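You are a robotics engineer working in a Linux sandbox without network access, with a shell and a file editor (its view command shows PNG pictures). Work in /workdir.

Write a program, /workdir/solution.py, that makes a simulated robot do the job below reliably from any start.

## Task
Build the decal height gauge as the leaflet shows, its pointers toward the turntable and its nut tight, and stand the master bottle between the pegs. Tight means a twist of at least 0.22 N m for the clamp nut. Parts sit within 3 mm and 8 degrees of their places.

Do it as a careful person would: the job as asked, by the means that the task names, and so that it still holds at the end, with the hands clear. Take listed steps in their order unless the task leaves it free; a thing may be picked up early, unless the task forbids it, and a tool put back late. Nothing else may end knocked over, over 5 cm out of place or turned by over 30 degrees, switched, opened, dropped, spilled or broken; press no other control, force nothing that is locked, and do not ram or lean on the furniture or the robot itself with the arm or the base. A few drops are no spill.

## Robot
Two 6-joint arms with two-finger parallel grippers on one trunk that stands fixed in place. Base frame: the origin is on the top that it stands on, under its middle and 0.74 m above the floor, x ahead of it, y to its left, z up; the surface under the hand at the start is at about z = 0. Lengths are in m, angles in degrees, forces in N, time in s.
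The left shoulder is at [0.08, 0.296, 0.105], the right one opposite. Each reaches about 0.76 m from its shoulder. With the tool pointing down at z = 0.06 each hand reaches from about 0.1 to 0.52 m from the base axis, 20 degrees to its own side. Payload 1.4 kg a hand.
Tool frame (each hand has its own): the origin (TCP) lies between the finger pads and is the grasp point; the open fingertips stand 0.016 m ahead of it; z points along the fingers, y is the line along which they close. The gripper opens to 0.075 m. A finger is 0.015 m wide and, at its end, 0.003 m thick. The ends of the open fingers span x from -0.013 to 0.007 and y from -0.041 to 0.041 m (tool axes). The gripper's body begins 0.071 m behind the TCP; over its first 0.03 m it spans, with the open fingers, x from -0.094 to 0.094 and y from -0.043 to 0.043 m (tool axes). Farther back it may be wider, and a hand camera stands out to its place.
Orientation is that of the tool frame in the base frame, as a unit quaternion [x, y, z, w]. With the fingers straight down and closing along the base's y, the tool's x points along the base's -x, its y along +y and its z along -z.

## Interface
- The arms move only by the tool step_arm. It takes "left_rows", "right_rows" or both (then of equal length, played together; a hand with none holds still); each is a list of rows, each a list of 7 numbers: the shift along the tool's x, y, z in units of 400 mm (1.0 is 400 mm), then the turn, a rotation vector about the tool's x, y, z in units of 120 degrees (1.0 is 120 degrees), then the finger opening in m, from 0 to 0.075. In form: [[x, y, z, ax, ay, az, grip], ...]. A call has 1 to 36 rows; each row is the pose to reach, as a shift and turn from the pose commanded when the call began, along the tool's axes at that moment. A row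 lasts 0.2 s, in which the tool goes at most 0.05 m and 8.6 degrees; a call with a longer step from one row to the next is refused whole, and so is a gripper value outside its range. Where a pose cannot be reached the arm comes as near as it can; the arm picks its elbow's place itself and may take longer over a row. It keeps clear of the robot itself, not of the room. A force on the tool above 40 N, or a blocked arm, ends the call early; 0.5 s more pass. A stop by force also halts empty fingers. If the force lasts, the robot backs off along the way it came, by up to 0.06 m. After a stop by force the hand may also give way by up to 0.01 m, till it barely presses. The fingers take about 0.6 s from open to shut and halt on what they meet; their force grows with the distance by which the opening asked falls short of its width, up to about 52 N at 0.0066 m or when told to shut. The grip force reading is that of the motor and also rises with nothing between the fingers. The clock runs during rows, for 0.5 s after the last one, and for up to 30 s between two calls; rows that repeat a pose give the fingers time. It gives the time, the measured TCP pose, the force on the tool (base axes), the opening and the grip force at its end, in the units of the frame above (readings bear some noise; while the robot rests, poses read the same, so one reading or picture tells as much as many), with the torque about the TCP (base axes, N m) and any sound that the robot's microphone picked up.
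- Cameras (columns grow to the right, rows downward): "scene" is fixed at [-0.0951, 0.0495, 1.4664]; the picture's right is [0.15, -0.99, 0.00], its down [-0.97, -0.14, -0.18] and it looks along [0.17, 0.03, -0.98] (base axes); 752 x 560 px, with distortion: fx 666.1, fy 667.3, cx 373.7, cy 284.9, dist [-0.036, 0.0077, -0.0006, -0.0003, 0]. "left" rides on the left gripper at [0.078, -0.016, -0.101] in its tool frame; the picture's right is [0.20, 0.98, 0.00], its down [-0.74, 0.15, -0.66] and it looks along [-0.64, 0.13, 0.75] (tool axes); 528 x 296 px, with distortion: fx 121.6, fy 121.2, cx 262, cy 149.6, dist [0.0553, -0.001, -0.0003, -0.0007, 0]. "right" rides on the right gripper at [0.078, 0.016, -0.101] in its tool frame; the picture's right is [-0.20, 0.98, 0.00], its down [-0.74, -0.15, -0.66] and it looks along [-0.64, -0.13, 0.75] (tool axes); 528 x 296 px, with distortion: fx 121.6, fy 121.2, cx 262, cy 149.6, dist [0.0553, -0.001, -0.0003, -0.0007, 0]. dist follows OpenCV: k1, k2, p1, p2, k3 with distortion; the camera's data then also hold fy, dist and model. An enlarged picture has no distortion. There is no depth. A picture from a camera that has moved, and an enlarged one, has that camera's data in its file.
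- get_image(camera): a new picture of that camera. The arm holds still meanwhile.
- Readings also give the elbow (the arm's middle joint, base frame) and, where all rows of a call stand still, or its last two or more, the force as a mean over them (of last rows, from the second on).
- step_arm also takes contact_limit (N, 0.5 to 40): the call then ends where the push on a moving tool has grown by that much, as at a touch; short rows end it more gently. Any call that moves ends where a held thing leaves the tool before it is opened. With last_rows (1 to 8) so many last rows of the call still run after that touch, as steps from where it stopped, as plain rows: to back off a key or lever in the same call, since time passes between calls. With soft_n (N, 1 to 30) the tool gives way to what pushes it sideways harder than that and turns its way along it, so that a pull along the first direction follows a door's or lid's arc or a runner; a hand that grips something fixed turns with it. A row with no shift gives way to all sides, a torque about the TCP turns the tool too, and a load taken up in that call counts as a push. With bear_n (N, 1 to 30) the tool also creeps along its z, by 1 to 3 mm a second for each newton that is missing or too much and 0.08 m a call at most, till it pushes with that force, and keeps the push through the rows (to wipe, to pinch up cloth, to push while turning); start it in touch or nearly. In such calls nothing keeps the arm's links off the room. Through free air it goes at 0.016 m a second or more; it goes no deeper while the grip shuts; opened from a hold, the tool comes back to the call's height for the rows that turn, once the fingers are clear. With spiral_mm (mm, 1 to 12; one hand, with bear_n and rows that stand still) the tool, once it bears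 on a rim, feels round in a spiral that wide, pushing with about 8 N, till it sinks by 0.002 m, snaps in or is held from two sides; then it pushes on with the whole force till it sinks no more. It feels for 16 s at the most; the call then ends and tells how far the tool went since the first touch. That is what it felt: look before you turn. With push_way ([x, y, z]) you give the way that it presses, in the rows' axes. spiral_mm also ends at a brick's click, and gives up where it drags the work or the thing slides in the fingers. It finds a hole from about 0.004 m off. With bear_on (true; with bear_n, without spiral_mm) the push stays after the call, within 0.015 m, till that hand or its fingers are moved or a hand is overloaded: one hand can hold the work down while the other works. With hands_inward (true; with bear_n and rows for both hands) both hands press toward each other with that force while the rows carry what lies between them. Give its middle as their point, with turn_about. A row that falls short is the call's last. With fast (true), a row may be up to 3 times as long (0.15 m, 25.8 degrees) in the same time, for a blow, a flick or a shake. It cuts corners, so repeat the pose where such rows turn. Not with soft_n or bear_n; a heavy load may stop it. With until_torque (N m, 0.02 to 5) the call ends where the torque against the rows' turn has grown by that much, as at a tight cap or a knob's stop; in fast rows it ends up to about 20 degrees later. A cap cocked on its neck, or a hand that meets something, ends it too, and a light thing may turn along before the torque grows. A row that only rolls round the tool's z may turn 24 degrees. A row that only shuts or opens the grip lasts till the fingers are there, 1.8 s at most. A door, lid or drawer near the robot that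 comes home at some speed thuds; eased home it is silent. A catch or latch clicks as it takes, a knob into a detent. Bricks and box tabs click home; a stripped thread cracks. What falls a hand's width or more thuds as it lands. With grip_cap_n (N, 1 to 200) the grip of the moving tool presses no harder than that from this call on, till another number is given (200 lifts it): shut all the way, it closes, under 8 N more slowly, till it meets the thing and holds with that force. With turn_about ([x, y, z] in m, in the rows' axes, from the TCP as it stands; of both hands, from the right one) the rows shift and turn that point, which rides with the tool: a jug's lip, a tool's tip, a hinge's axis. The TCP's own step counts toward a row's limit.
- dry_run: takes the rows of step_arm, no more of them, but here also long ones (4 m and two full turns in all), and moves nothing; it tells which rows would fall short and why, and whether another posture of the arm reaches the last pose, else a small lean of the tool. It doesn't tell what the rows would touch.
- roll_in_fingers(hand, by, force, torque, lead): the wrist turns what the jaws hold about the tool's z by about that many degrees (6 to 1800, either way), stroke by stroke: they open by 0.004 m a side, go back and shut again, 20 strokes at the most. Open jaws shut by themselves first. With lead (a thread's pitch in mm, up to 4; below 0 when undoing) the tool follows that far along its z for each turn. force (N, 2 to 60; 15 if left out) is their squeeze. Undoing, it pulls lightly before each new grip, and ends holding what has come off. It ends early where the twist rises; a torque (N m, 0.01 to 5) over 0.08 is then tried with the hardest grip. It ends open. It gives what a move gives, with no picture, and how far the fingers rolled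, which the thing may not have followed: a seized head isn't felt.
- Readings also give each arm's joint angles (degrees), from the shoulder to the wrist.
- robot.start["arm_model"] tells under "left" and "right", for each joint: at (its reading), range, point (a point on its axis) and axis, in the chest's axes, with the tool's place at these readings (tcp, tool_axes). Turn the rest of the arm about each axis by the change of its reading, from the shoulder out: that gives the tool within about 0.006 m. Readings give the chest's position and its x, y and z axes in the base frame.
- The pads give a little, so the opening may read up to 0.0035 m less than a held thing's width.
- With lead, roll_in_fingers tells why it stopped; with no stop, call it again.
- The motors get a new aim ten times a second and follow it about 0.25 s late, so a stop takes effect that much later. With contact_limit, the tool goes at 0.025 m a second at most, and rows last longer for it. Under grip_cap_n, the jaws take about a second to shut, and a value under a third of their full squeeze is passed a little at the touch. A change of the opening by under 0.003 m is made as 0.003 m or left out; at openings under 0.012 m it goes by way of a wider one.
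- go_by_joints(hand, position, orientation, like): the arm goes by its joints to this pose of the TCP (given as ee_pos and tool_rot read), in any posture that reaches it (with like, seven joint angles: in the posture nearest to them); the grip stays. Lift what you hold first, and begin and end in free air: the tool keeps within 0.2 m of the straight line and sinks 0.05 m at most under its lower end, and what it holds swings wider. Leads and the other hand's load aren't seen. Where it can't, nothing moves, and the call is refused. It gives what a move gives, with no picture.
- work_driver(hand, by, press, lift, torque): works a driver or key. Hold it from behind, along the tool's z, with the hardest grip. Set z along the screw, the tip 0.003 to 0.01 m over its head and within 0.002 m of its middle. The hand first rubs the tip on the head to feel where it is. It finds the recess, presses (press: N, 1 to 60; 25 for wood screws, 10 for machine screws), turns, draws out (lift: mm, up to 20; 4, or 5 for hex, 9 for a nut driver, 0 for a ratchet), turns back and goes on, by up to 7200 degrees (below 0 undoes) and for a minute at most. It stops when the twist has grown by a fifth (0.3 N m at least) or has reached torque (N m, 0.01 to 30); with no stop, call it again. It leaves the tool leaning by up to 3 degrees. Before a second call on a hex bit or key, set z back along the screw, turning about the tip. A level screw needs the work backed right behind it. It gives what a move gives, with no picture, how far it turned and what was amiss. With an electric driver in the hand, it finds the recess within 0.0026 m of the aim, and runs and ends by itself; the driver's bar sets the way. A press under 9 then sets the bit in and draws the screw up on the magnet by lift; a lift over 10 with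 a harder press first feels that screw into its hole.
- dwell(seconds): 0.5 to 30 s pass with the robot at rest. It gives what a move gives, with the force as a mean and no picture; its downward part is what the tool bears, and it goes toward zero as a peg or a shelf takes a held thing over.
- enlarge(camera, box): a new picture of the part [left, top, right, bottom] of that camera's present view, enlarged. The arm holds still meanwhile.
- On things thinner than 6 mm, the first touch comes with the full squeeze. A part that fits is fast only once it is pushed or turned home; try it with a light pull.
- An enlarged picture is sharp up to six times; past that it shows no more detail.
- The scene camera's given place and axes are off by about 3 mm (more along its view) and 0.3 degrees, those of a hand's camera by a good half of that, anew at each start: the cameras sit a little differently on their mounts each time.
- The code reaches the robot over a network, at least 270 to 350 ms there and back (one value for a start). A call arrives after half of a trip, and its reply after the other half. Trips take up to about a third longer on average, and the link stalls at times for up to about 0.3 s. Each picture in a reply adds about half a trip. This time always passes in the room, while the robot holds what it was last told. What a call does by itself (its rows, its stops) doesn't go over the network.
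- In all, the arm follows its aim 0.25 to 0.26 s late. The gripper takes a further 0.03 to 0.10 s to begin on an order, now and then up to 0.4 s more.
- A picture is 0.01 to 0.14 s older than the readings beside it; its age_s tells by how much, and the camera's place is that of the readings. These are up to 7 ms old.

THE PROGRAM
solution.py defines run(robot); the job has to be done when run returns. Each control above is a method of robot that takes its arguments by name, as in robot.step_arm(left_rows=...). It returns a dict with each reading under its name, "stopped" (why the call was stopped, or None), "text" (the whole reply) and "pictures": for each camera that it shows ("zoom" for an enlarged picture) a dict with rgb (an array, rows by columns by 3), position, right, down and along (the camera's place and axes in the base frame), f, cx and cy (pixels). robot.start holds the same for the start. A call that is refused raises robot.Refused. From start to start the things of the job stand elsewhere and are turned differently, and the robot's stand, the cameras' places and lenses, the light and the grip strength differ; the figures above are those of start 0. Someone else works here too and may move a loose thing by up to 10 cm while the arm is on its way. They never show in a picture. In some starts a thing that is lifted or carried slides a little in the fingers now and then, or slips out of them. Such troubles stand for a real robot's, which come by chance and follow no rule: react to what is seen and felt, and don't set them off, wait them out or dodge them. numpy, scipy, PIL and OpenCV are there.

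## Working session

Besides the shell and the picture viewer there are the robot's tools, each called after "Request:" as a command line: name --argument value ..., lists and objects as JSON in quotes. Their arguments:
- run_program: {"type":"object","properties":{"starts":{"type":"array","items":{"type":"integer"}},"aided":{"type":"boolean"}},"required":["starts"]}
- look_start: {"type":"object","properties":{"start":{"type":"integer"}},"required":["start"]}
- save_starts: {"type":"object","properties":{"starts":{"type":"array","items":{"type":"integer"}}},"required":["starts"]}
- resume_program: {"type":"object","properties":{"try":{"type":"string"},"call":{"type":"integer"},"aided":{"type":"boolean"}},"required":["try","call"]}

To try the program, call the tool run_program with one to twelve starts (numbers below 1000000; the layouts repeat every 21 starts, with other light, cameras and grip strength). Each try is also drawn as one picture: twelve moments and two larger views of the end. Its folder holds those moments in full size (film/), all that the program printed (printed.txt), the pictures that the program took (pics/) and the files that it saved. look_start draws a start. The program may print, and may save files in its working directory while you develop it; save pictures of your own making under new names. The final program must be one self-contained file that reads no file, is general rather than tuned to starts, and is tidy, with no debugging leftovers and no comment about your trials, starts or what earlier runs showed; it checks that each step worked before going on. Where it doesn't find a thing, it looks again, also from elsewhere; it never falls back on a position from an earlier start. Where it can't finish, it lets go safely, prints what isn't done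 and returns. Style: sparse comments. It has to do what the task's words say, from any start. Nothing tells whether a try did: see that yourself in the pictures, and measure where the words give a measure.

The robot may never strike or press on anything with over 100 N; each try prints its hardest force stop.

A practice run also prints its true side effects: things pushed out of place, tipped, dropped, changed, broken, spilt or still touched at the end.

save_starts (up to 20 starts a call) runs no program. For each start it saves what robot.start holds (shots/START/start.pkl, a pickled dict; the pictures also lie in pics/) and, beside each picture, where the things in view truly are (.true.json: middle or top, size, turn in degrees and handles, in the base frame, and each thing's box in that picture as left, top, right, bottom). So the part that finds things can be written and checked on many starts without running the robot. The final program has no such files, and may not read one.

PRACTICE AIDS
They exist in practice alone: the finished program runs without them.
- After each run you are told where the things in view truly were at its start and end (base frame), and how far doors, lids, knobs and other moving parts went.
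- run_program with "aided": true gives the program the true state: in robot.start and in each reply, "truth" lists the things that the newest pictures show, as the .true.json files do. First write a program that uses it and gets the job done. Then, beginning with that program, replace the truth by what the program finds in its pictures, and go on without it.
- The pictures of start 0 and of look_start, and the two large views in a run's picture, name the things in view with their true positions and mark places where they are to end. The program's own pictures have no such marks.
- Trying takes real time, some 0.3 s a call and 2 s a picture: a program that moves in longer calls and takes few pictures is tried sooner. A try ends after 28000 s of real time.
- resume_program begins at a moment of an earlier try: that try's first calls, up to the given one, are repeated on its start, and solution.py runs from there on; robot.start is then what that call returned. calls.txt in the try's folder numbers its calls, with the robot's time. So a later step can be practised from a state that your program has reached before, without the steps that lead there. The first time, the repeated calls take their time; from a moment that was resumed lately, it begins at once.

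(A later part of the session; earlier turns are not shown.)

```bash
cd /workdir; cat src/d_model.py src/g_room.py; cat dev/w.py
```

```text
from c_vision import *
# ---
# What is believed about the robot and the things. One Kalman filter holds small corrections to all of it.
# Each locate() gives a pose in the base frame and the matrix that turns the corrections into its motion.

class Belief:
    SIZE = 260

    def __init__(self):
        self.x, self.P, self.used = np.zeros(self.SIZE), np.zeros((self.SIZE, self.SIZE)), 0

    def add(self, sigma):
        part = slice(self.used, self.used + len(sigma))
        self.used = part.stop
        self.fade(part, sigma, 0)
        return part

    def fade(self, part, sigma, keep):
        self.x[part] *= keep
        self.P[part] *= keep
        self.P[:, part] *= keep
        self.P[part, part] += (1 - keep ** 2) * np.diag(np.square(sigma))

    def loosen(self, part, sigma):
        self.P[part, part] += np.diag(np.square(sigma))

    def update(self, A, C, found):
        """Takes in a fit of the motion A x, whose covariance before it, with noise, was C."""
        PA = self.P @ A.T
        gain = PA @ np.linalg.inv(np.eye(6) + found.information @ C)
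        self.x += gain @ found.pull
        self.P -= gain @ found.information @ PA.T
        self.P = (self.P + self.P.T) / 2


class Frame:
    """A pose within a parent frame, with a correction about a pivot along the parent's axes."""

    def __init__(self, belief, parent, T, sigma):
        self.belief, self.part = belief, belief.add(sigma)
        self.attach(parent, T, sigma)

    def attach(self, parent, T, sigma, pivot=None):
        self.parent, self.pivot = parent, pose(p=T[:3, 3] if pivot is None else pivot)
        self.rest = inv(self.pivot) @ T
        self.belief.fade(self.part, sigma, 0)

    @property
    def local(self):
        return self.pivot @ twist(self.belief.x[self.part]) @ self.rest

    @property
    def pose(self):
        return self.parent.pose @ self.local if self.parent else self.local

    def locate(self):
        T, S = self.parent.locate() if self.parent else (np.eye(4), np.zeros((6, Belief.SIZE)))
        S[:, self.part] = screw(T @ self.pivot @ pose(p=self.belief.x[self.part][:3]))
        return T @ self.local, S


class Thing(Frame):
    def __init__(self, belief, name, kind):
        super().__init__(belief, None, np.eye(4), np.zeros(6))
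        self.name, self.kind = name, KINDS[kind]
        self.known = self.placed = False
        self.misses, self.play, self.vague = 0, np.zeros(6), 4 * MM * (name == 'leaflet')
        self.refuted, self.witness = [], None  # Where it proved an illusion; the one place from which it was dimly seen.
        self.trace = None  # Where it was lost.

    def loosen(self, sigma):
        self.belief.loosen(self.part, sigma)

    @property
    def middle(self):
        return apply(self.pose, self.kind.shape.middle)


class Camera(Frame):
    def __init__(self, belief, name, parent, picture, tool, sigma):
        U, _, V = np.linalg.svd(np.array([picture['right'], picture['down'], picture['along']], float).T)
        super().__init__(belief, parent, inv(tool) @ pose(U @ V, picture['position']), sigma)
        self.name, self.size = name, np.array(picture['rgb'].shape[1::-1])
        self.focal = np.array([picture['f'], picture.get('fy', picture['f'])])
        self.centre, self.lens = np.array([picture['cx'], picture['cy']]), picture.get('dist', (0, 0))
        self.bench = None

    def box(self, point, zoom):
        """The part of the picture, enlarged by zoom, that has the point as near its middle as may be."""
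        X = apply(inv(self.pose), point)
        x = X[:2] / max(X[2], 0.3 * norm(X))
        uv = x * (1 + self.lens[0] * (x @ x) + self.lens[1] * (x @ x) ** 2) * self.focal + self.centre
        half = self.size / zoom / 2
        uv = np.clip(uv, half, self.size - half)
        return [*(uv - half), *(uv + half)]


def row_of_balls(link, a, b, radius, count):
    return [(link, *p, radius) for p in np.linspace(a, b, count)]


def arm_balls(side):
    """Balls that fill the arm, but for its fingers: link, centre and radius."""
    lens = (87, -19 * side, -112)
    balls = [(0, 0, 0, -75, 46), (0, 20, 0, -12, 56)] + row_of_balls(1, (0, 0, 45), (0, 0, 225), 44, 6)
    balls += [(2, 0, 0, 0, 58), (2, 25, 0, 55, 56)] + row_of_balls(2, (70, 0, 60), (210, 0, 60), 42, 5)
    balls += [(3, 0, 0, 0, 46), (3, 38, 0, 40, 40), (3, 74, 0, 62, 45), (5, -85, 0, -95, 22), (5, *lens, 16.5)]
    balls += row_of_balls(4, (-12, 0, 0), (66, 0, 0), 33, 4) + row_of_balls(5, (-8, 0, -123), lens, 8, 9)[:-1]
    for y in (-34, -17, 0, 17, 34):
        balls += row_of_balls(5, (-86, y, -71), (-1, y, -71), 14, 6)
    return np.array(balls)


def finger_points():
    corners = FINGER_RINGS[:, [0, 1, 2, 3, 0]]
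    points = []
    for z in (14.8, 11, 7, 2, -4, -11, -19, -28, -38, -49, -60):
        ring_ = np.array([[np.interp(z, FINGER[:, 0], corners[:, i, k]) for k in range(3)] for i in range(5)])
        for a, b in zip(ring_, ring_[1:]):
            points += list(np.linspace(a, b, int(norm(b - a) / (6 + (16 - z) / 5)) + 1, endpoint=False))
    return (np.array(points) + [0.6, 0, 1]) * MM


FINGER_POINTS = finger_points()
POST = np.array(row_of_balls(0, (0, 0, 110), (-157, 0, 547), 27, 16) + [(0, -150, 0, 610, 45), (0, -120, 0, 680, 85),
                                                                        (0, 0, 0, 70, 50), (0, 0, 0, 20, 58)])[:, 1:] * MM


class ArmModel:
    """An arm as it truly stands: its readings, corrected for its mounting, joint offsets, play and sag."""
    ZEROS = np.array([0.6, 1.1, 1.1, 2.3, 1.7, 2.5]) * DEG
    DRIFT = np.array([0.1, 0.1, 0.12, 0.15, 0.15, 0.2]) * DEG

    def __init__(self, belief, hand, start):
        self.belief, self.hand, self.side = belief, hand, SIDE[hand]
        self.low = np.array([-159 - 12.5 * self.side, -86, -86, -86, -80, -116]) * DEG
        self.high = np.array([159 - 12.5 * self.side, 116, 83, 86.3, 80, 116]) * DEG
        self.origin = shift(0.06, 0.3 * self.side, 0.105)
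        self.root = Frame(belief, None, self.origin, spread((8, 6, 4), (0.6, 1.0, 0.6)))
        self.zeros = belief.add(self.ZEROS)
        self.backlash = belief.add(np.array([0.15, 0.1, 0.1, 0.15, 0.2, 0.3]) * DEG)
        self.sag = belief.add(np.array([0, 0.1, 0.15, 0.4, 0.5, 0]) * DEG)
        self.drift = belief.add(self.DRIFT)
        self.q, self.lean, self.payload, self.cached = self.joints_of(start), np.zeros(6), 0.0, None
        self.gap = start[hand + '_finger_gap']
        self.camera = Camera(belief, hand, self, start['pictures'][hand], self.read_pose(start),
                             spread((1.7, 1.7, 3), 0.17))
        self.fingers = Frame(belief, self, np.eye(4), spread((0.4, 0.15, 0.4), 0.2))
        balls = arm_balls(self.side)
        self.ball_links, self.ball_places, self.radii = balls[:, 0].astype(int), balls[:, 1:4] * MM, balls[:, 4] * MM

    def read_pose(self, reply):
        return pose(from_quaternion(reply[self.hand + '_tool_rot']), reply[self.hand + '_ee_pos'])

    def joints_of(self, reply):
        """The joint angles that best agree with all that a reply tells of the arm."""
        r, s = reply[self.hand + '_joint angles'], self.side
        q = np.array([-s * r[0], r[1], r[3] - 90, r[4], s * (r[5] - 90), -s * r[6]]) * DEG
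        frames, T = self.origin @ links(q), self.read_pose(reply)
        J, elbow = jacobian(frames, frames[5, :3, 3]), jacobian(frames, frames[2, :3, 3])[:3] * [1, 1, 0, 0, 0, 0]
        miss = np.concatenate([T[:3, 3] - frames[5, :3, 3], rotvec(T[:3, :3] @ frames[5, :3, :3].T),
                               reply[self.hand + '_elbow'] - frames[2, :3, 3], np.zeros(6)])
        weight = 1 / np.repeat([1e-4, 1e-3, 1.5e-4, 8e-4], [3, 3, 3, 6])
        return q + np.linalg.lstsq(np.vstack([J, elbow, np.eye(6)]) * weight[:, None], miss * weight, rcond=None)[0]

    def kept(self, q):
        return 0.97 * math.exp(-norm(q - self.q) / (25 * DEG))

    def take_reading(self, reply):
        q = self.joints_of(reply)
        if norm(q - self.q) > 0.1 * DEG:
            self.belief.fade(self.drift, self.DRIFT, self.kept(q))
        self.q, self.gap = q, reply[self.hand + '_finger_gap']

    def loads(self, q):
        """The moments of the arm's weight about its joints."""
        frames = links(q)
        centres = frames[2, :3, 3], frames[3, :3, 3], apply(frames[5], (-0.04, 0, -0.11)), frames[5, :3, 3]
        return sum(-weight * jacobian(frames, centre)[2] * (np.arange(6) <= last) for centre, weight, last
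                   in zip(centres, (10, 7, 10, self.payload), (1, 2, 5, 5)))

    def offsets(self, q, lean, kept=1.0):
        x = self.belief.x
        return x[self.zeros] + x[self.backlash] * lean + x[self.sag] * self.loads(q) + x[self.drift] * kept

    @property
    def frames(self):
        key = self.q.tobytes(), self.lean.tobytes(), self.belief.x.tobytes()
        if self.cached is None or self.cached[0] != key:
            self.cached = key, self.root.pose @ links(self.q + self.offsets(self.q, self.lean)), self.loads(self.q)
        return self.cached[1]

    @property
    def pose(self):
        return self.frames[5]

    def locate(self):
        S, J = self.root.locate()[1], jacobian(self.frames, np.zeros(3))
        S[:, self.zeros] = S[:, self.drift] = J
        S[:, self.backlash], S[:, self.sag] = J * self.lean, J * self.cached[2]
        return self.pose, S

    def balls(self, frames):
        T = frames[..., self.ball_links, :3, :]
        return (T[..., :3] @ self.ball_places[..., None])[..., 0] + T[..., 3]

    def finger_poses(self):
        return [(FINGERS[side], self.fingers.pose @ shift(y=side * self.gap / 2)) for side in (1, -1)]
from f_arm import *
# ---
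class Room:
    """All that one arm must keep clear of."""
    MARGIN = 0.018

    def __init__(self, sight, arm, ceiling=0.0, alone=False, without=()):
        self.arm, self.ceiling, self.dice = arm, ceiling, sight.dice
        self.things = [(thing, thing.pose, thing.middle) for thing in sight.known() if thing not in (arm.load, *without)]
        self.walls = inv(sight.plate.pose)
        self.other = np.column_stack(arm.other.hull(arm.other.frames))[:3 if alone else None]
        self.balls = np.vstack([POST[:-2], self.other])
        self.margins = np.where(arm.ball_links == 5, 3 * MM, 9 * MM)

    def to_things(self, points, radii, lowered=0.0):
        least = np.minimum(points[..., 2] - radii - self.ceiling + lowered, 0.06)
        seen = apply(self.walls, points)
        least = np.minimum(least, np.minimum(BENCH[1, 0] - seen[..., 0], seen[..., 1] - BENCH[0, 1]) - radii - 0.006)
        radii = np.broadcast_to(radii, least.shape)
        flat, low, high = points.reshape(-1, 3), points.min((0, 1)) - 0.1, points.max((0, 1)) + 0.1
        for thing, T, middle in self.things:
            size = thing.kind.shape.radius
            if (middle > low - size).all() and (middle < high + size).all():
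                near = (np.square(flat - middle).sum(1).reshape(least.shape) < np.square(radii + size + 0.03))
                gaps = clearance(points[near], T, thing.kind.solids) - radii[near] - thing.vague
                least[near] = np.minimum(least[near], gaps)
        return least.min(1)

    @staticmethod
    def to_balls(points, radii, centres, sizes):
        square = np.square(points).sum(-1)[..., None] + np.square(centres).sum(-1)[..., None, :]
        square -= 2 * points @ np.swapaxes(centres, -1, -2)
        return (np.sqrt(np.maximum(square, 0)) - sizes - radii[:, None]).min((1, 2))

    def apart(self, frames, balls):
        """The room between some balls and the arm above its mount."""
        centres, radii = self.arm.hull(frames)
        return self.to_balls(centres[:, 3:-2], radii[3:-2], balls[:, :3], balls[:, 3])

    def gaps(self, angles, gap, load=None, coarse=False):
        """For each posture the least room about the arm, its fingers at that gap and the points that they hold."""
        arm, link = self.arm, self.arm.ball_links
        frames = arm.root.pose @ links(angles)
        balls, radii = arm.balls(frames), arm.radii + self.margins
        finger = FINGER_POINTS[::3 if coarse else 1] + np.broadcast_to(gap, len(angles))[:, None, None] * EY / 2
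        held = [] if load is None else [np.broadcast_to(load, (len(angles), *load.shape))]
        tips = apply(frames[:, 5], np.hstack([finger, finger * [1, -1, 1], *held]))
        high = balls[:, link > 1], radii[link > 1]
        hand = np.hstack([balls[:, link > 3], tips[:, ::5]]), np.append(radii[link > 3], 0 * tips[0, ::5, 0] + 0.008)
        upper = balls[:, link == 1], radii[link == 1], self.ceiling
        return np.min([self.to_things(*high), self.to_things(*upper), self.to_things(tips, 0.0),
                       (clearance(balls[:, link == 5], np.eye(4), FEET[:2]) - arm.radii[link == 5]).min(1),
                       (clearance(hand[0], np.eye(4), FEET[2:]) - hand[1]).min(1) + 0.003,
                       self.to_balls(*high, POST[:-2, :3], POST[:-2, 3]), self.apart(frames, self.other),
                       self.to_balls(*hand, self.balls[:, :3], self.balls[:, 3]) + 0.003,
                       self.to_balls(*hand, balls[:, link < 2], arm.radii[link < 2]) + 0.008,
                       self.to_balls(hand[0][:, 4:], hand[1][4:], balls[:, link == 2], arm.radii[link == 2]) + 0.02,
                       # At a straight elbow, or with the wrist over the shoulder, the robot may change its posture.
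                       0.25 * (angles[:, 2] + 72 * DEG), norm(frames[:, 4, :2, 3] - frames[:, 0, :2, 3]) - 0.07], 0)

    def to_body(self, angles):
        """The room between hand and body as the robot itself reckons it; it refuses postures with none."""
        arm, body, own = self.arm, np.vstack([POST, MOUNTS, self.other]), self.arm.ball_links < 2
        frames, mitten = arm.origin @ links(angles - arm.belief.x[arm.zeros]), MITTEN * [1, arm.side, 1, 1, 1, 1, 1]
        return np.minimum((clearance(body[:, :3], frames[:, 5], mitten) - body[:, 3]).min(1),
                          (clearance(arm.balls(frames)[:, own], frames[:, 5], mitten) - arm.radii[own] - 0.003).min(1))

    def unease(self, angles):
        """The cost of postures: near their joints' ends, stretched, near the robot's body, or like ones that failed."""
        swing, elbow, yaw, roll = np.abs(angles[:, 0]), angles[:, 2], np.abs(angles[:, 4]), np.abs(angles[:, 5])
        return (0.15 * np.maximum(0, 10 - self.arm.leeway(angles) / DEG) + np.maximum(0, 2.6 - self.to_body(angles) / 0.007) ** 2
                + 0.5 * yaw + 0.25 * roll + 3 * np.minimum(elbow + 0.2, 0) ** 2 + np.maximum(swing - 1.7, 0)
                + sum(2.5 * np.exp(-norm(angles - failed) / 0.4) for failed in self.arm.shunned))

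    def path(self, start, end, gap):
        """Corners of a free way between two postures, or None."""
        arm, dice = self.arm, self.dice
        load = arm.load and apply(inv(arm.pose) @ arm.load.pose, arm.load.kind.shape.skin[::1 if arm.load.kind.height > 0.1 else 4])
        ends = np.array([start, end])
        tight, weights = self.gaps(ends, gap, load, True) - 0.002, np.array([0.35, 0.4, 0.35, 0.22, 0.17, 0.08])
        close, widening = self.to_body(ends) - 0.002, 0.12
        if tight[1] < -0.007 - self.ceiling:
            return None

        def far(a, b):
            return norm((a - b) * weights)

        def free_part(a, b):
            """The postures on the straight way from a to b, up to the first that is too tight."""
            way = np.linspace(a, b, int(far(a, b) / 0.012) + 2)
            for first in range(1, len(way), 12):
                part = way[first:first + 12]
                more = widening * far(part[:, None], ends)
                blocked = self.gaps(part, gap, load, True) < np.minimum((tight + more).min(1), self.MARGIN)
                blocked |= self.to_body(part) < np.minimum((close + more).min(1), 0.025)
                if blocked.any():
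                    return way[:first + blocked.argmax()]
            return way

        def free(a, b):
            return np.allclose(free_part(a, b)[-1], b)

        def grow(tree, aim):
            branch = tree[far(np.array([way[-1] for way in tree]), aim).argmin()]
            way = free_part(branch[-1], aim)
            if len(way) > 2 or np.allclose(way[-1], aim):
                tree += [branch + [posture] for posture in way[:0:-8][::-1]]
                return tree[-1]
            return None

        def raised(angles, by):
            T = shift(z=by) @ links(angles)[5]
            for lean in np.arange(0, 70, 5) * DEG:
                higher = solve_joints(pose(rot(-lean * turns(2, angles[0])[:, 1]) @ T[:3, :3], T[:3, 3]))
                if arm.leeway(higher) > 2 * DEG:
                    return higher
            return angles

        def shortened(way):
            short = [way[0]]
            while len(way) > 1:
                way = way[next((k for k in range(len(way) - 1, 1, -1) if free(way[0], way[k])), 1):]
                short.append(way[0])
            return short

        if free(start, end):
            return [start, end]
        heights = links(ends)[:, 5, 2, 3] + arm.origin[2, 3]
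        for level in (0.09, 0.13, 0.18, 0.25, 0.32, 0.4, 0.48):
            way = [start, *(raised(a, max(level - z, 0.02)) for a, z in zip(ends, heights)), end]
            if all(free(a, b) for a, b in zip(way, way[1:])):
                return shortened(way)
        trees = [[start]], [[end]]
        for (tree, angles), by in itertools.product(zip(trees, ends), (0.03, 0.07, 0.12, 0.2, 0.3)):
            grow(tree, raised(angles, by))
        for k in range(5000):
            own, other, widening = trees[k % 2], trees[1 - k % 2], 0.12 if k < 2500 else 0.04
            near = own[dice.integers(len(own))][-1] if k % 3 else start + (end - start) * dice.uniform()
            aim = near + dice.normal(0, dice.uniform(0.2, 1.0), 6) * [0.6, 0.3, 0.8, 1, 1, 1]
            aim = np.clip(aim, arm.low + 5 * DEG, arm.high - 5 * DEG)
            branch = grow(own, aim)
            meeting = branch and grow(other, branch[-1])
            if meeting and np.allclose(meeting[-1], branch[-1]):
                return shortened((branch + meeting[-2::-1])[::-1 if k % 2 else 1])
        return None


class Station:
    """Where a part rests, on what, how far it must rise to come free, and whether it is threaded on the column."""

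    def __init__(self, local, parent=None, depth=0.0, threaded=False):
        self.local, self.parent, self.depth, self.threaded = local, parent, depth, threaded

    def at(self, height):
        return (self.parent.pose if self.parent else np.eye(4)) @ shift(z=height) @ self.local

    def height_of(self, T):
        return float((self.at(1) - self.at(0))[:3, 3] @ (T - self.at(0))[:3, 3])
import os, pickle, glob, time, traceback, types
STOP = None
KN = {'bronze bush': 'bush', 'thrust bearing': 'bearing', 'turntable cross': 'cross', 'centring peg': 'peg', 'square column': 'column',
      'thick washer': 'washer', 'clamp nut': 'nut', 'master bottle': 'bottle'}
np.set_printoptions(precision=1, suppress=True, linewidth=200)


class Spy:
    k = 0

    def __init__(self, robot):
        self.r, self.start, self.Refused, self.n, self.t, self.truth = robot, robot.start, robot.Refused, 0, robot.start['time_s'], None

    def __getattr__(self, name):
        def call(**kw):
            self.n += 1
            r = getattr(self.r, name)(**kw)
            self.t = r.get('time_s', self.t)
            if r.get('pictures'): self.truth = r.get('truth'); self.k += 1
            odd = [l for l in r['text'].split('\n') if 'sound' in l.lower() or 'reach' in l or 'heard' in l]
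            if r.get('stopped') or odd: LOG('  !!', name, r.get('stopped'), odd)
            return r
        return call


def LOG(*a):
    with open('log.txt', 'a') as f: print(f'{SPY.n:4d} {SPY.t:6.1f}', *a, file=f)


_print = print
def print(*a, **k):
    _print(*a, **k)
    if not k: LOG('** ', *a)


def overlay(W, view):
    im = np.ascontiguousarray(view.rgb[..., ::-1]); eye = inv(view.camera.pose)
    for t in W.known():
        f = view.cache.get(t.name)
        if f is None: continue
        o = Outline(view, t.kind.shape, eye @ t.pose, W.screens(view, t))
        for p in view.pixels(apply(eye @ t.pose, o.P))[::2]:
            cv2.circle(im, tuple(np.round(p * 16).astype(int).tolist()), 6, (0, 255, 255) if f.score >= SEEN else (0, 0, 255), -1, cv2.LINE_AA, 4)
    return im


class Dev(Fitter):
    def twist_on(self, arm):
        r = arm.reply; n = inv(self.home.at(0)) @ arm.pose @ shift(*PAD); tw = Fitter.twist_on(arm)
        LOG(f'  nut h {self.home.height_of(self.things["nut"].pose) * 1000:.2f} pad', n[:3, 3] * 1000, f'yaw {math.atan2(n[1, 1], n[0, 1]) / DEG:.1f} gap {arm.gap * 1000:.1f} tw {tw:.2f}')
        return tw

    def clamp(self):
        self.save('clamp'); LOG('== clamp'); super().clamp()

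    def frames(self):
        out = {'scene': self.scene, **self.things}
        for a in self.arms: out.update({a.hand + 'root': a.root, a.hand + 'cam': a.camera, a.hand + 'fing': a.fingers, a.hand: a})
        return out

    def save(self, tag):
        F = self.frames(); names = {id(v): k for k, v in F.items()}; st = {}
        for k, f in F.items():
            d = {n: v for n, v in vars(f).items() if n not in ('belief', 'robot', 'other', 'kind', 'cached', 'camera', 'fingers', 'root', 'reply')}
            for n in ('parent', 'load'):
                if d.get(n) is not None: d[n] = names[id(d[n])]
            st[k] = d
        start = {k: v for k, v in self.first.items() if k != 'pictures'}
        start['pictures'] = {k: {**p, 'rgb': p['rgb'].shape} for k, p in self.first['pictures'].items()}
        pickle.dump(dict(st=st, tight=self.tight, x=self.belief.x, P=self.belief.P.astype(np.float64), start=start, n=SPY.n), open(f'ck_{SPY.n:04d}_{tag.replace(" ", "_")}.pkl', 'wb'))

    def restore(self, ck):
        self.tight = ck.get('tight', False); F = self.frames(); self.belief.x, self.belief.P = ck['x'], ck['P']
        for k, d in ck['st'].items():
            for n, v in d.items():
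                if n in ('low', 'high', 'ball_links', 'ball_places', 'radii'): continue
                setattr(F[k], n, F[v] if n in ('parent', 'load') and v is not None else v)

    def true_pose(self, thing):
        best = None
        for t in SPY.truth or ():
            if KN.get(t['name'], t['name']) == thing.name.rstrip(' 1234'):
                yaw = t['yaw'] * DEG; p = np.array([*t['centre'][:2], t['foot_top_z'][0]])
                if 'pointer' in thing.name: yaw += np.pi; p[:2] -= 0.0245 * np.array([np.cos(yaw), np.sin(yaw)])
                if thing.name == 'cross': yaw += np.pi / 4
                if best is None or norm(p - thing.pose[:3, 3]) < norm(best[0] - thing.pose[:3, 3]): best = p, yaw, t['tilt']
        return best

    def track_all(self, view, focus=()):
        t0 = time.process_time(); dbt = self.doubtful(); out = super().track_all(view, focus); txt = []
        txt += [f'{t.name} DROPPED' for t in dbt if not t.known] + [f'{t.name} sure' for t in dbt if t.known and t.witness is None]
        for t in self.known():
            f = view.cache.get(t.name)
            if f is not None and (t in focus or t is self.plate or (f.score < SEEN and f.share > 0.5)):
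                tp = self.true_pose(t); e = ''
                if tp is not None and t in focus: e = f' e={(t.pose[:3, 3] - tp[0]) * 1000}' + (f'y{wrap(yaw_of(t.pose) - tp[1], 2 * np.pi / t.kind.folds) / DEG:.1f}' if t.kind.folds else '') + f't{tp[2]:.0f}'
                txt.append(f'{t.name} {f.score:.2f}/{f.share:.1f}{e}')
        fs = [view.cache[s].score for s in FINGERS.values() if view.cache.get(s)]
        LOG(f'    see {view.camera.name} z{view.f / view.camera.focal[0]:.1f}', '; '.join(txt), f'fing {np.round(fs, 2).tolist()}' if fs else '', f'{time.process_time() - t0:.1f}s')
        with open('views.pkl', 'ab') as f: pickle.dump(dict(n=SPY.n, k=SPY.k, cam=view.camera.name, f=view.f, centre=view.centre, eye=view.camera.pose, poses={t.name: t.pose for t in self.known()}, truth=SPY.truth, arms=[(a.fingers.pose, a.gap) for a in self.arms]), f)
        os.makedirs('ov', exist_ok=True); cv2.imwrite(f'ov/{SPY.n:04d}.jpg', overlay(self, view), [1, 88])
        return out

    def find(self, view, thing, *a):
        ok = super().find(view, thing, *a)
        if ok: LOG('    found', thing.name, thing.pose[:3, 3] * 1000, f'up {thing.pose[2, 2]:.1f} score {ok:.2f}')
        return ok

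    def fit_part(self, thing):
        self.save(thing.name); LOG('==', thing.name)
        if thing.name == STOP: raise Trouble('dev stop')
        return super().fit_part(thing)

    def pick(self, thing, move):
        LOG(f' pick {thing.name} {move.arm.hand} grip {thing.kind.grips.index(move.grip)} tilt {math.acos(-(thing.pose @ move.pick.tool)[2, 2]) / DEG:.0f} slant {norm(rotvec(move.pick.slant[:3, :3])) / DEG:.0f} cost {move.cost:.1f} short {move.place.short * 1000:.0f}', 'relay' * (move.station.parent is None))
        return super().pick(thing, move)

    def draw_near(self, thing, pull):
        LOG(f' pull {thing.name} {pull.arm.hand} cost {pull.cost:.1f}', pull.way * 1000); return super().draw_near(thing, pull)

    def next_step(self, thing):
        t0 = time.process_time()
        try: return super().next_step(thing)
        finally: LOG(f'  planned in {time.process_time() - t0:.1f}s')

    def take_hold(self, arm, thing, stance):
        super().take_hold(arm, thing, stance); d = thing.local @ stance.tool
        LOG(f'  held gap {arm.gap * 1000:.1f} off', (apply(d, PAD) - PAD) * 1000, rotvec(d[:3, :3]) / DEG)

    def sink(self, arm, station, turn, height):
        m = inv(station.at(0) @ turn) @ arm.load.pose; ok = super().sink(arm, station, turn, height); n = inv(station.at(0) @ turn) @ arm.load.pose
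        LOG(f'  sink to {height * 1000:.1f}: from', m[:3, 3] * 1000, rotvec(m[:3, :3]) / DEG, 'got', n[:3, 3] * 1000, rotvec(n[:3, :3]) / DEG, ok, 'F', arm.reply[arm.hand + '_force'])
        return ok

    def travel(self, arm, angles, grip=None):
        t0 = time.process_time()
        super().travel(arm, angles, grip); LOG(f'  travel {arm.hand}', arm.q / DEG, f'{time.process_time() - t0:.1f}s')


_glide = Arm.glide
def glide(self, T, speed=0.035, free=True, fine=False):
    ok = _glide(self, T, speed, free, fine); d = inv(T) @ self.pose
    if free or not self.load: LOG('   glide err', (self.pose - T)[:3, 3] * 1000, f'{norm(rotvec(d[:3, :3])) / DEG:.1f} pay {self.payload:.1f} droop', self.droop / DEG, 'F', self.reply[self.hand + '_force'])
    return ok
Arm.glide = glide


_play = Arm.play
def play(self, aims, grip=None, **o):
    q0, a0 = self.q.copy(), self.aim.copy(); ok = _play(self, aims, grip, **o)
    with open('moves.pkl', 'ab') as f: pickle.dump(dict(n=SPY.n, hand=self.hand, q0=q0, a0=a0, aims=np.array(aims), q=self.q, pay=self.payload, held=bool(self.load), ok=ok, F=self.reply[self.hand + '_force'], M=self.reply[self.hand + '_ft_torque']), f)
    return ok
Arm.play = play
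def run(robot):
    global SPY
    SPY = Spy(robot); ck = None
    if os.path.exists('/workdir/resume.txt') and robot.start['time_s'] > 0:
        ck = pickle.load(open(glob.glob('/workdir/runs/' + open('/workdir/resume.txt').read().strip())[0], 'rb'))
        for p in ck['start']['pictures'].values(): p['rgb'] = np.zeros(p['rgb'], np.uint8)
        SPY.start, SPY.n = ck['start'], ck['n']
    W = Dev(SPY); W.first = SPY.start
    if ck:
        W.restore(ck)
        for a in W.arms: a.sure = False; a.droop = np.array([0, 0.2, 0.2, 0, 0, 0]) * DEG
    try:
        W.build(); print('DONE')
    except Exception as e:
        LOG(traceback.format_exc()); print(repr(e))
    W.save('end')
    W.stand_back()
```

```bash
cd /workdir; cat src/k_nut.py; sed -n 1,400p src/b_shapes.py
```

```text
from j_build import *
# ---
TWIST = 0.42  # N m beyond the joints' friction; well over what counts as tight.
NUT_GAP = 0.052


class Fitter(Builder):
    """Screws the nut down. The wrist cannot stand upright that high, so the whole hand swings about the stud."""

    def widest_swing(self, nut):
        """The arm, its grasp and the turns about the stud, clockwise, of the longest free stroke."""
        yaws, swings = np.arange(360, -360, -6) * DEG, []
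        for arm in self.arms:
            room = Room(self, arm, alone=True)
            for (hold, tilt), tool in grasps(nut.kind, np.eye(4)).items():
                angles = arm.solve(self.home.at(0.01) @ spin(yaws) @ tool)
                free = (arm.leeway(angles) > 5 * DEG) & (np.abs(angles[:, 4]) < 60 * DEG) & (0 < tilt < 55 * DEG)
                if free.any():
                    free[free] = room.gaps(angles[free], NUT_GAP, None, True) > 0.003
                steps = np.flatnonzero(free)
                stroke = max(np.split(steps, np.flatnonzero(np.diff(steps) > 1) + 1), key=len)
                if len(stroke) > 7:
                    swings.append((len(stroke) - 15 * norm(nut.middle - arm.origin[:3, 3]) - 3 * tilt, arm, tool, yaws[stroke]))
        if not swings:
            raise Trouble('no hand can turn the nut')
        return max(swings, key=lambda swing: swing[0])[1:]

    @staticmethod
    def twist_on(arm):
        """The clockwise torque about the stud that the motors read."""
        force, torque = (np.array(arm.reply[arm.hand + key]) for key in ('_force', '_ft_torque'))
        return torque[2] - np.cross(arm.pose[:3, :3] @ PAD, force)[2]

    def tighten(self):
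        nut, heights, idle = self.things['nut'], [], []
        arm, tool, yaws = self.widest_swing(nut)

        def poses(yaw, above=0.0):
            return self.home.at(self.home.height_of(nut.pose) + above) @ spin(yaw) @ tool @ inv(arm.fingers.local)

        def turned():
            return middle + wrap(yaw_of(inv(self.home.at(0) @ spin(middle)) @ arm.fingers.pose @ inv(tool)))

        def swing(to, grip, press=0.0, **options):
            shares = np.linspace(0, 1, int(abs(to - turned()) / (6.2 * DEG)) + 2)
            return arm.sweep(arm.solve(poses(turned() + (to - turned()) * shares, -press * shares)), grip, **options)

        def measure():
            nut.loosen(spread((0.1, 0.1, 0.7), (0.3, 0.3, 0)))
            if self.look(arm, [nut], nut.middle - [0, 0, 0.005], 0.03)[0]:
                heights.append(self.home.height_of(nut.pose))

        def inch_on():
            """Turns on in small steps; True once the twist is reached."""
            friction = np.clip(np.median(idle), 0.08, 0.25) if idle else 0.15
            for yaw in np.arange(turned() - 4 * DEG, yaws[-1], -4 * DEG):
                arm.play(arm.aims_for(arm.solve(poses(np.full(2, yaw)))))
                if self.twist_on(arm) > friction + TWIST:
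                    return True
            return False

        middle, arm.span = yaws.mean(), nut.kind.grips[0].width
        self.park(arm.other, arm.solve(poses(yaws[::3], 0.02)))
        self.travel(arm, arm.solve(poses(middle, 0.025)), NUT_GAP)
        self.look(arm, [nut], nut.middle, 0.05)
        arm.exit = poses(middle, 0.025)
        arm.glide(poses(middle))
        for stroke in range(20 + int(4 * math.pi * THREAD / 0.00125 / np.ptp(yaws))):
            swing(yaws[0], NUT_GAP)
            measure()
            stalled = len(heights) > 3 and heights[-4] - heights[-1] < 0.3 * MM
            free = swing(yaws[-1], 0.0, 0.005 if stalled else 0.002, until_torque=0.25)
            if not arm.holds:
                raise Trouble('the fingers missed the nut')
            if free:
                idle.append(self.twist_on(arm))
            elif inch_on():
                if self.home.height_of(nut.pose) < 1.5 * MM:
                    break
                swing(yaws[0], 0.0)
        else:
            raise Trouble('the nut does not come tight')
        twist = self.twist_on(arm)
        # Tightening drags the column and its pointers to the end of their play; this brings them back.
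        swing(turned() + 3.5 * DEG, 0.0)
        arm.set_grip(NUT_GAP)
        swing(middle, NUT_GAP)
        self.leave(arm)
        self.tight = True
        print(f'nut tightened; the motors read {twist:.2f} N m')

    def clamp(self):
        for attempt in range(3):
            try:
                return self.tighten()
            except Trouble as trouble:
                print(trouble)
                for arm in self.arms:
                    if arm.exit is not None:
                        arm.set_grip(NUT_GAP)
                        self.leave(arm)
        raise Defeat('the nut could not be tightened')

    def build(self):
        if not self.plate.known:
            self.get_ready()
            self.calibrate()
            self.survey([self.things[name] for name in ORDER + ['leaflet']])
        for name in ORDER:
            if name == 'bottle' and not self.tight:
                self.clamp()
            if not self.things[name].placed:
                self.fit_part(self.things[name])

    def stand_back(self):
        for arm in self.arms:
            try:
                self.leave(arm)
                if arm.load:
                    self.put_down(arm)
            except Trouble as trouble:
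                print(trouble)
            if not arm.load and self.plate.known:
                self.park(arm)


def run(robot):
    fitter = Fitter(robot)
    try:
        fitter.build()
    except (Trouble, Defeat, robot.Refused) as trouble:
        print(trouble)
    fitter.stand_back()
    undone = [name for name in ORDER if not fitter.things[name].placed] + ['tightening the nut'] * (not fitter.tight)
    print('not done: ' + ', '.join(undone) if undone else 'done')
from a_kin import *
# ---
# Shapes, in mm. A part's origin is on its axis, at its foot.

def lathe(profile, n=32):
    """Faces swept by a (radius, height) outline that runs outward, upward, then inward; n = 4 gives a square."""
    angles = (np.arange(n + 1) + 0.5) * 2 * math.pi / n
    ring = np.stack([np.cos(angles), np.sin(angles)], 1) * (math.sqrt(2) if n == 4 else 1)
    faces = []
    for (r0, z0), (r1, z1) in zip(profile, profile[1:]):
        for u, v in zip(ring, ring[1:]):
            quad = [(*(v * r0), z0), (*(v * r1), z1), (*(u * r1), z1), (*(u * r0), z0)]
            faces.append(np.array(quad[:3] if r0 == 0 else quad[:2] + quad[3:] if r1 == 0 else quad))
    return faces


def tube(outer, inner, z0, z1, cut_out, cut_in, n=32):
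    profile = [(inner + cut_in, z0), (outer - cut_out, z0), (outer, z0 + cut_out), (outer, z1 - cut_out),
               (outer - cut_out, z1), (inner + cut_in, z1), (inner, z1 - cut_in), (inner, z0 + cut_in),
               (inner + cut_in, z0)]
    return lathe([p for p, q in zip(profile, [None] + profile) if p != q], n)


def loft(rings):
    rings = [np.array(ring, float) for ring in rings]
    walls = [np.array([a[i - 1], a[i], b[i], b[i - 1]]) for a, b in zip(rings, rings[1:]) for i in range(len(a))]
    return walls + [rings[-1], rings[0][::-1]]


def prism(outline, z0, z1):
    return loft([[(x, y, z) for x, y in outline] for z in (z0, z1)])


def block(x0, x1, y0, y1, z0, z1):
    return prism([(x0, y0), (x1, y0), (x1, y1), (x0, y1)], z0, z1)


def moved(faces, T):
    return [apply(T, f) for f in faces]


class Shape:
    """Faces that hide what lies behind them, edges that may show in a picture, and points spread over the skin."""

    def __init__(self, *bodies, marks=()):
        triangles, edges = [], []
        for k, faces in enumerate(bodies + tuple(marks)):
            shared = {}
            for f in faces:
                normal = np.cross(f, np.roll(f, -1, 0)).sum(0)
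                if k < len(bodies):
                    triangles += [f[[0, i, i + 1]] for i in range(1, len(f) - 1)]
                corners = [tuple(p) for p in np.round(f, 3) + 0.0]
                for a, b in zip(corners, corners[1:] + corners[:1]):
                    shared.setdefault((min(a, b), max(a, b)), []).append(normal / norm(normal))
            edges += [[a, b, *n] for (a, b), n in shared.items() if len(n) == 2 and n[0] @ n[1] < 0.9999]
        edges = np.array(edges)
        self.triangles = V = np.array(triangles) * MM
        self.a, self.b, self.n0, self.n1 = edges[:, 0] * MM, edges[:, 1] * MM, edges[:, 2], edges[:, 3]
        self.bend = np.arccos(np.clip((self.n0 * self.n1).sum(1), -1, 1))
        self.low, self.high = V.min((0, 1)), V.max((0, 1))
        self.middle = (self.low + self.high) / 2
        self.radius = norm(V - self.middle).max()
        area = np.cross(V[:, 1] - V[:, 0], V[:, 2] - V[:, 0])
        dice = np.random.default_rng(0)
        k = np.searchsorted(np.cumsum(norm(area)), (np.arange(240) + 0.5) / 240 * norm(area).sum())
        self.skin = (V[k] * dice.dirichlet([2, 2, 2], len(k))[..., None]).sum(1)
        self.skin_normals = area[k] / norm(area[k])[:, None]


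def box(x0, x1, y0, y1, z0, z1):
    return (x0 + x1) / 2, (y0 + y1) / 2, (z0 + z1) / 2, (x1 - x0) / 2, (y1 - y0) / 2, (z1 - z0) / 2, 0


def drum(r, z0, z1, x=0):
    return x, 0, (z0 + z1) / 2, r, r, (z1 - z0) / 2, 1


Grip = namedtuple('Grip', 'ahead z heading width awkward')


def grip(width, z, heading=0, ahead=0, awkward=False):
    return Grip(ahead * MM, z * MM, heading * DEG, width * MM, awkward)


class Kind:
    """A sort of thing: its look, a spot that shows well, rough solids, symmetry (0 folds: round), rests and grips."""

    def __init__(self, shape, colour, spot, solids, folds=0, two_sided=False, rests=(), grips=(), floor=0, weight=0.2):
        self.shape, self.colour, self.folds, self.two_sided = shape, colour, folds, two_sided
        self.spot, self.spot_size = np.array(spot[:3]) * MM, spot[3] * MM
        self.solids = np.array(solids, float) * ([MM] * 6 + [1])
        self.height = shape.high[2]
        self.rests = [np.eye(4)] + [shift(z=z * MM) @ spin(tip * DEG, axis) @ shift(z=-at * MM)
                                    for axis, tip, at, z in rests]
        self.grips, self.floor, self.weight = grips, floor * MM, weight


def ring(colour, outer, inner, height, cut_out=0.5, cut_in=1.0, marks=()):
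    return Kind(Shape(tube(outer, inner, 0, height, cut_out, cut_in), marks=marks), colour, (0, 0, 0.6 * height, 1.2 * outer),
                [drum(outer, 0, height)], 0, True, [(1, 90, height / 2, outer)],
                [grip(2 * outer, min(height - 6, 0.65 * height))])


SPINDLE, SOCKET, PEG_CIRCLE = 40, -68, 43
SPACERS = {'yellow': 16, 'green': 28, 'orange': 46, 'purple': 20}
QUARTERS = spin(np.arange(4) * math.pi / 2)


def make_kinds():
    slab = loft([[(x * (110 - cut), y * (70 - cut), z) for x, y in ((-1, -1), (1, -1), (1, 1), (-1, 1))]
                 for cut, z in ((0, 0.6), (0, 11.2), (0.8, 12))])
    screw_head = lathe([(0, 0), (4.6, 0), (4.6, 0.3), (0, 0.31)], 16)
    plate = Shape(slab, moved(lathe([(0, 0), (6, 0), (6, 32.4), (4.4, 34), (0, 34)], 24), shift(SPINDLE)),
                  moved(tube(18, 8.3, -2, 32, 0, 1.2, 4), shift(SOCKET)),
                  marks=[moved(screw_head, shift(x, y, 12.6)) for x in (-98, 98) for y in (-58, 58)])
    hole = moved(lathe([(5.8, 14), (4.9, 14.01), (4.3, 13.4), (4.3, 12)], 16), shift(PEG_CIRCLE))
    spoke = [(20.2, -11, 0), (55, -11, 0), (55, 0, 0), (55, 11, 0), (20.2, 11, 0), (18.6, 13.5, 0), (16.3, 16.3, 0), (13.5, 18.6, 0)]
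    star = apply(QUARTERS, spoke).reshape(-1, 3)
    bore = star / norm(star)[:, None]
    rings = (11.4 * bore, star, star + 14 * EZ, 11.4 * bore + 14 * EZ, 10.4 * bore + 13 * EZ, 10.4 * bore + EZ, 11.4 * bore)
    cross = Shape(loft(rings)[:-2], marks=[moved(hole, T) for T in QUARTERS])
    peg = Shape(lathe([(0, 0), (3, 0), (4, 1), (4, 11), (7, 11), (7, 22.6), (4.5, 27), (0, 27)], 24))
    column = Shape(lathe([(0, 0), (6.8, 0), (8, 1.2), (8, 20)], 4), lathe([(0, 19), (15, 19), (15, 24), (0, 24)]),
                   lathe([(6, 23), (6, 177), (4, 181), (0, 181)], 4),
                   lathe([(4, 180), (4, 204.8), (2.8, 206), (0, 206)], 24))
    pointer = Shape(tube(15, 6.35, 0, 12, 0, 1.5, 4), prism([(14, -8.2), (54, -3), (64, 0), (54, 3), (14, 8.2)], 3, 9))
    nut = Shape(lathe([(4.9, 0), (9.3, 0), (9.3, 6.2), (17.7, 6.2), (17.7, 20), (4.9, 20), (4.9, 0)]))
    bottle = Shape(lathe([(0, 0), (31.5, 0), (33.3, 3), (35.6, 40), (39.7, 120), (40.6, 148), (39.3, 160), (35.3, 168),
                          (31, 171.7), (26, 174.3), (16.6, 178.3), (16.6, 207.5), (0, 207.5)], 40))
    lean = spin(-60.7 * DEG, 0)
    leaflet = Shape(moved(block(-210, 210, -308, 0, -2, 0), lean), marks=[moved(block(-191, -83, -85, -13, 0, 0.1), lean)])
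    leaflet.skin = apply(lean, [(x, y, 0) for x in (-186, -175, -165, -92) for y in range(-78, -15, 6)]) * MM
    leaflet.skin_normals = np.tile(lean[:3, 2], (len(leaflet.skin), 1))
    kinds = {
        'plate': Kind(plate, 'blue', (0, 0, 12, 80), [box(-110, 110, -70, 70, 0, 12), drum(6, 0, 34, SPINDLE),
                                      box(SOCKET - 18, SOCKET + 18, -18, 18, 0, 32)], 1),
        'leaflet': Kind(leaflet, 'blue', (-137, -24, 43, 55), [box(-210, 210, -200, -z * 151 / 269, z, z + 15) for z in range(0, 270, 15)], 1),
        'rack': Kind(Shape(block(-95, 95, -20, 20, 0, 14)), 'wood', (0, 0, 14, 50), [box(-95, 95, -20, 20, 0, 14)], 2),
        'holder': Kind(Shape(block(-40, 40, -25, 25, 0, 5), tube(20, 8.4, -2, 26, 0, 1.5, 4)), 'wood',
                       (0, 0, 12, 32), [box(-40, 40, -25, 25, 0, 6), box(-20, 20, -20, 20, 0, 26)], 2),
        'bottle': Kind(bottle, 'red', (0, 0, 130, 55), [drum(36, 0, 45), drum(40.6, 45, 168), drum(33, 168, 176), drum(16.6, 176, 208)],
                       rests=[(1, 87.1, 100, 38.6)], grips=[grip(33, 190)], floor=179, weight=3.9),
        'bush': ring('bronze', 10, 6.4, 22, 0.8, 0.8),
        'bearing': ring('steel', 22, 10.4, 11, marks=[lathe([(21, 3.85), (22, 3.85), (22, 7.15), (21, 7.15)])]),
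        'cross': Kind(cross, 'black', (0, 0, 12, 40), [drum(23, 0, 14), box(-55, 55, -11, 11, 0, 14), box(-11, 11, -55, 55, 0, 14)], 4,
                      grips=[grip(52, 7, 45), grip(22, 7, 0, -42, True)]),
        'peg': Kind(peg, 'white', (0, 0, 20, 9), [drum(4, 0, 11), drum(7, 11, 27)], rests=[(1, 90, 13.5, 7), (1, 180, 0, 27)],
                    grips=[grip(14, 18)], floor=11),
        'column': Kind(column, 'mirror', (0, 0, 24, 16), [box(-8, 8, -8, 8, 0, 19), drum(15, 19, 24), box(-6, 6, -6, 6, 24, 181),
                                         drum(4, 181, 206)], 4, rests=[(1, 93.3, 103, 10.3)], weight=1.1,
                       grips=[grip(12, z) for z in (163, 140, 110)] + [grip(8, 197, a, 0, True) for a in (0, 30, 60)]),
        'washer': ring('steel', 15, 4.6, 9),
        'nut': Kind(nut, 'black', (0, 0, 16, 20), [drum(10, 0, 6), drum(18, 6, 20)], rests=[(1, 90, 13, 17.6), (1, 180, 0, 20)],
                    grips=[grip(36, 14)], floor=2)}
    for colour, height in SPACERS.items():
        kinds[colour + ' spacer'] = ring(colour, 13, 9.05, height)
        kinds[colour + ' pointer'] = Kind(pointer, colour, (10, 0, 9, 22), [box(-15, 15, -15, 15, 0, 12), box(15, 40, -8, 8, 3, 9),
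                                                            box(40, 64, -5, 5, 3, 9)], 1, True, [(0, 90, 6, 15)],
                                          [grip(30, 6, a) for a in (0, 180)] + [grip(30, 6, a, -16, True) for a in (90, -90)])
    return kinds


KINDS = make_kinds()

# Cuts through a finger, in the tool's frame: z, from x, to x, inner y, outer y.
FINGER = np.array([(-61, -76, 5.9, 4.5, 25), (-42.6, -58, 5.9, 3.3, 20.3), (-12.5, -30, 5.9, 1.2, 7.55),
                   (0.4, -17.4, 5.9, 0.15, 5.3), (14.8, -4.8, 5.9, 0.25, 2.75)])
FINGER_RINGS = np.array([[(x0, y0, z), (x1, y0, z), (x1, y1, z), (x0, y1, z)] for z, x0, x1, y0, y1 in FINGER])
FINGERS = {side: Shape(loft(FINGER_RINGS[:, ::side] * [1, side, 1])) for side in (1, -1)}
PALM = Shape(block(-95, 8, -43, 43, -85, -59))


def clearance(points, T, solids):
    """How far each point lies from the nearest of the solids that stand at T; below zero within them."""
    d = np.abs(apply(inv(T), points)[..., None, :] - solids[:, :3])
    d[..., :2] = np.where(solids[:, 6:] > 0, norm(d[..., :2])[..., None] * [1, 0], d[..., :2])
    d -= solids[:, 3:6]
    return (norm(np.maximum(d, 0)) + np.minimum(d.max(-1), 0)).min(-1)
```

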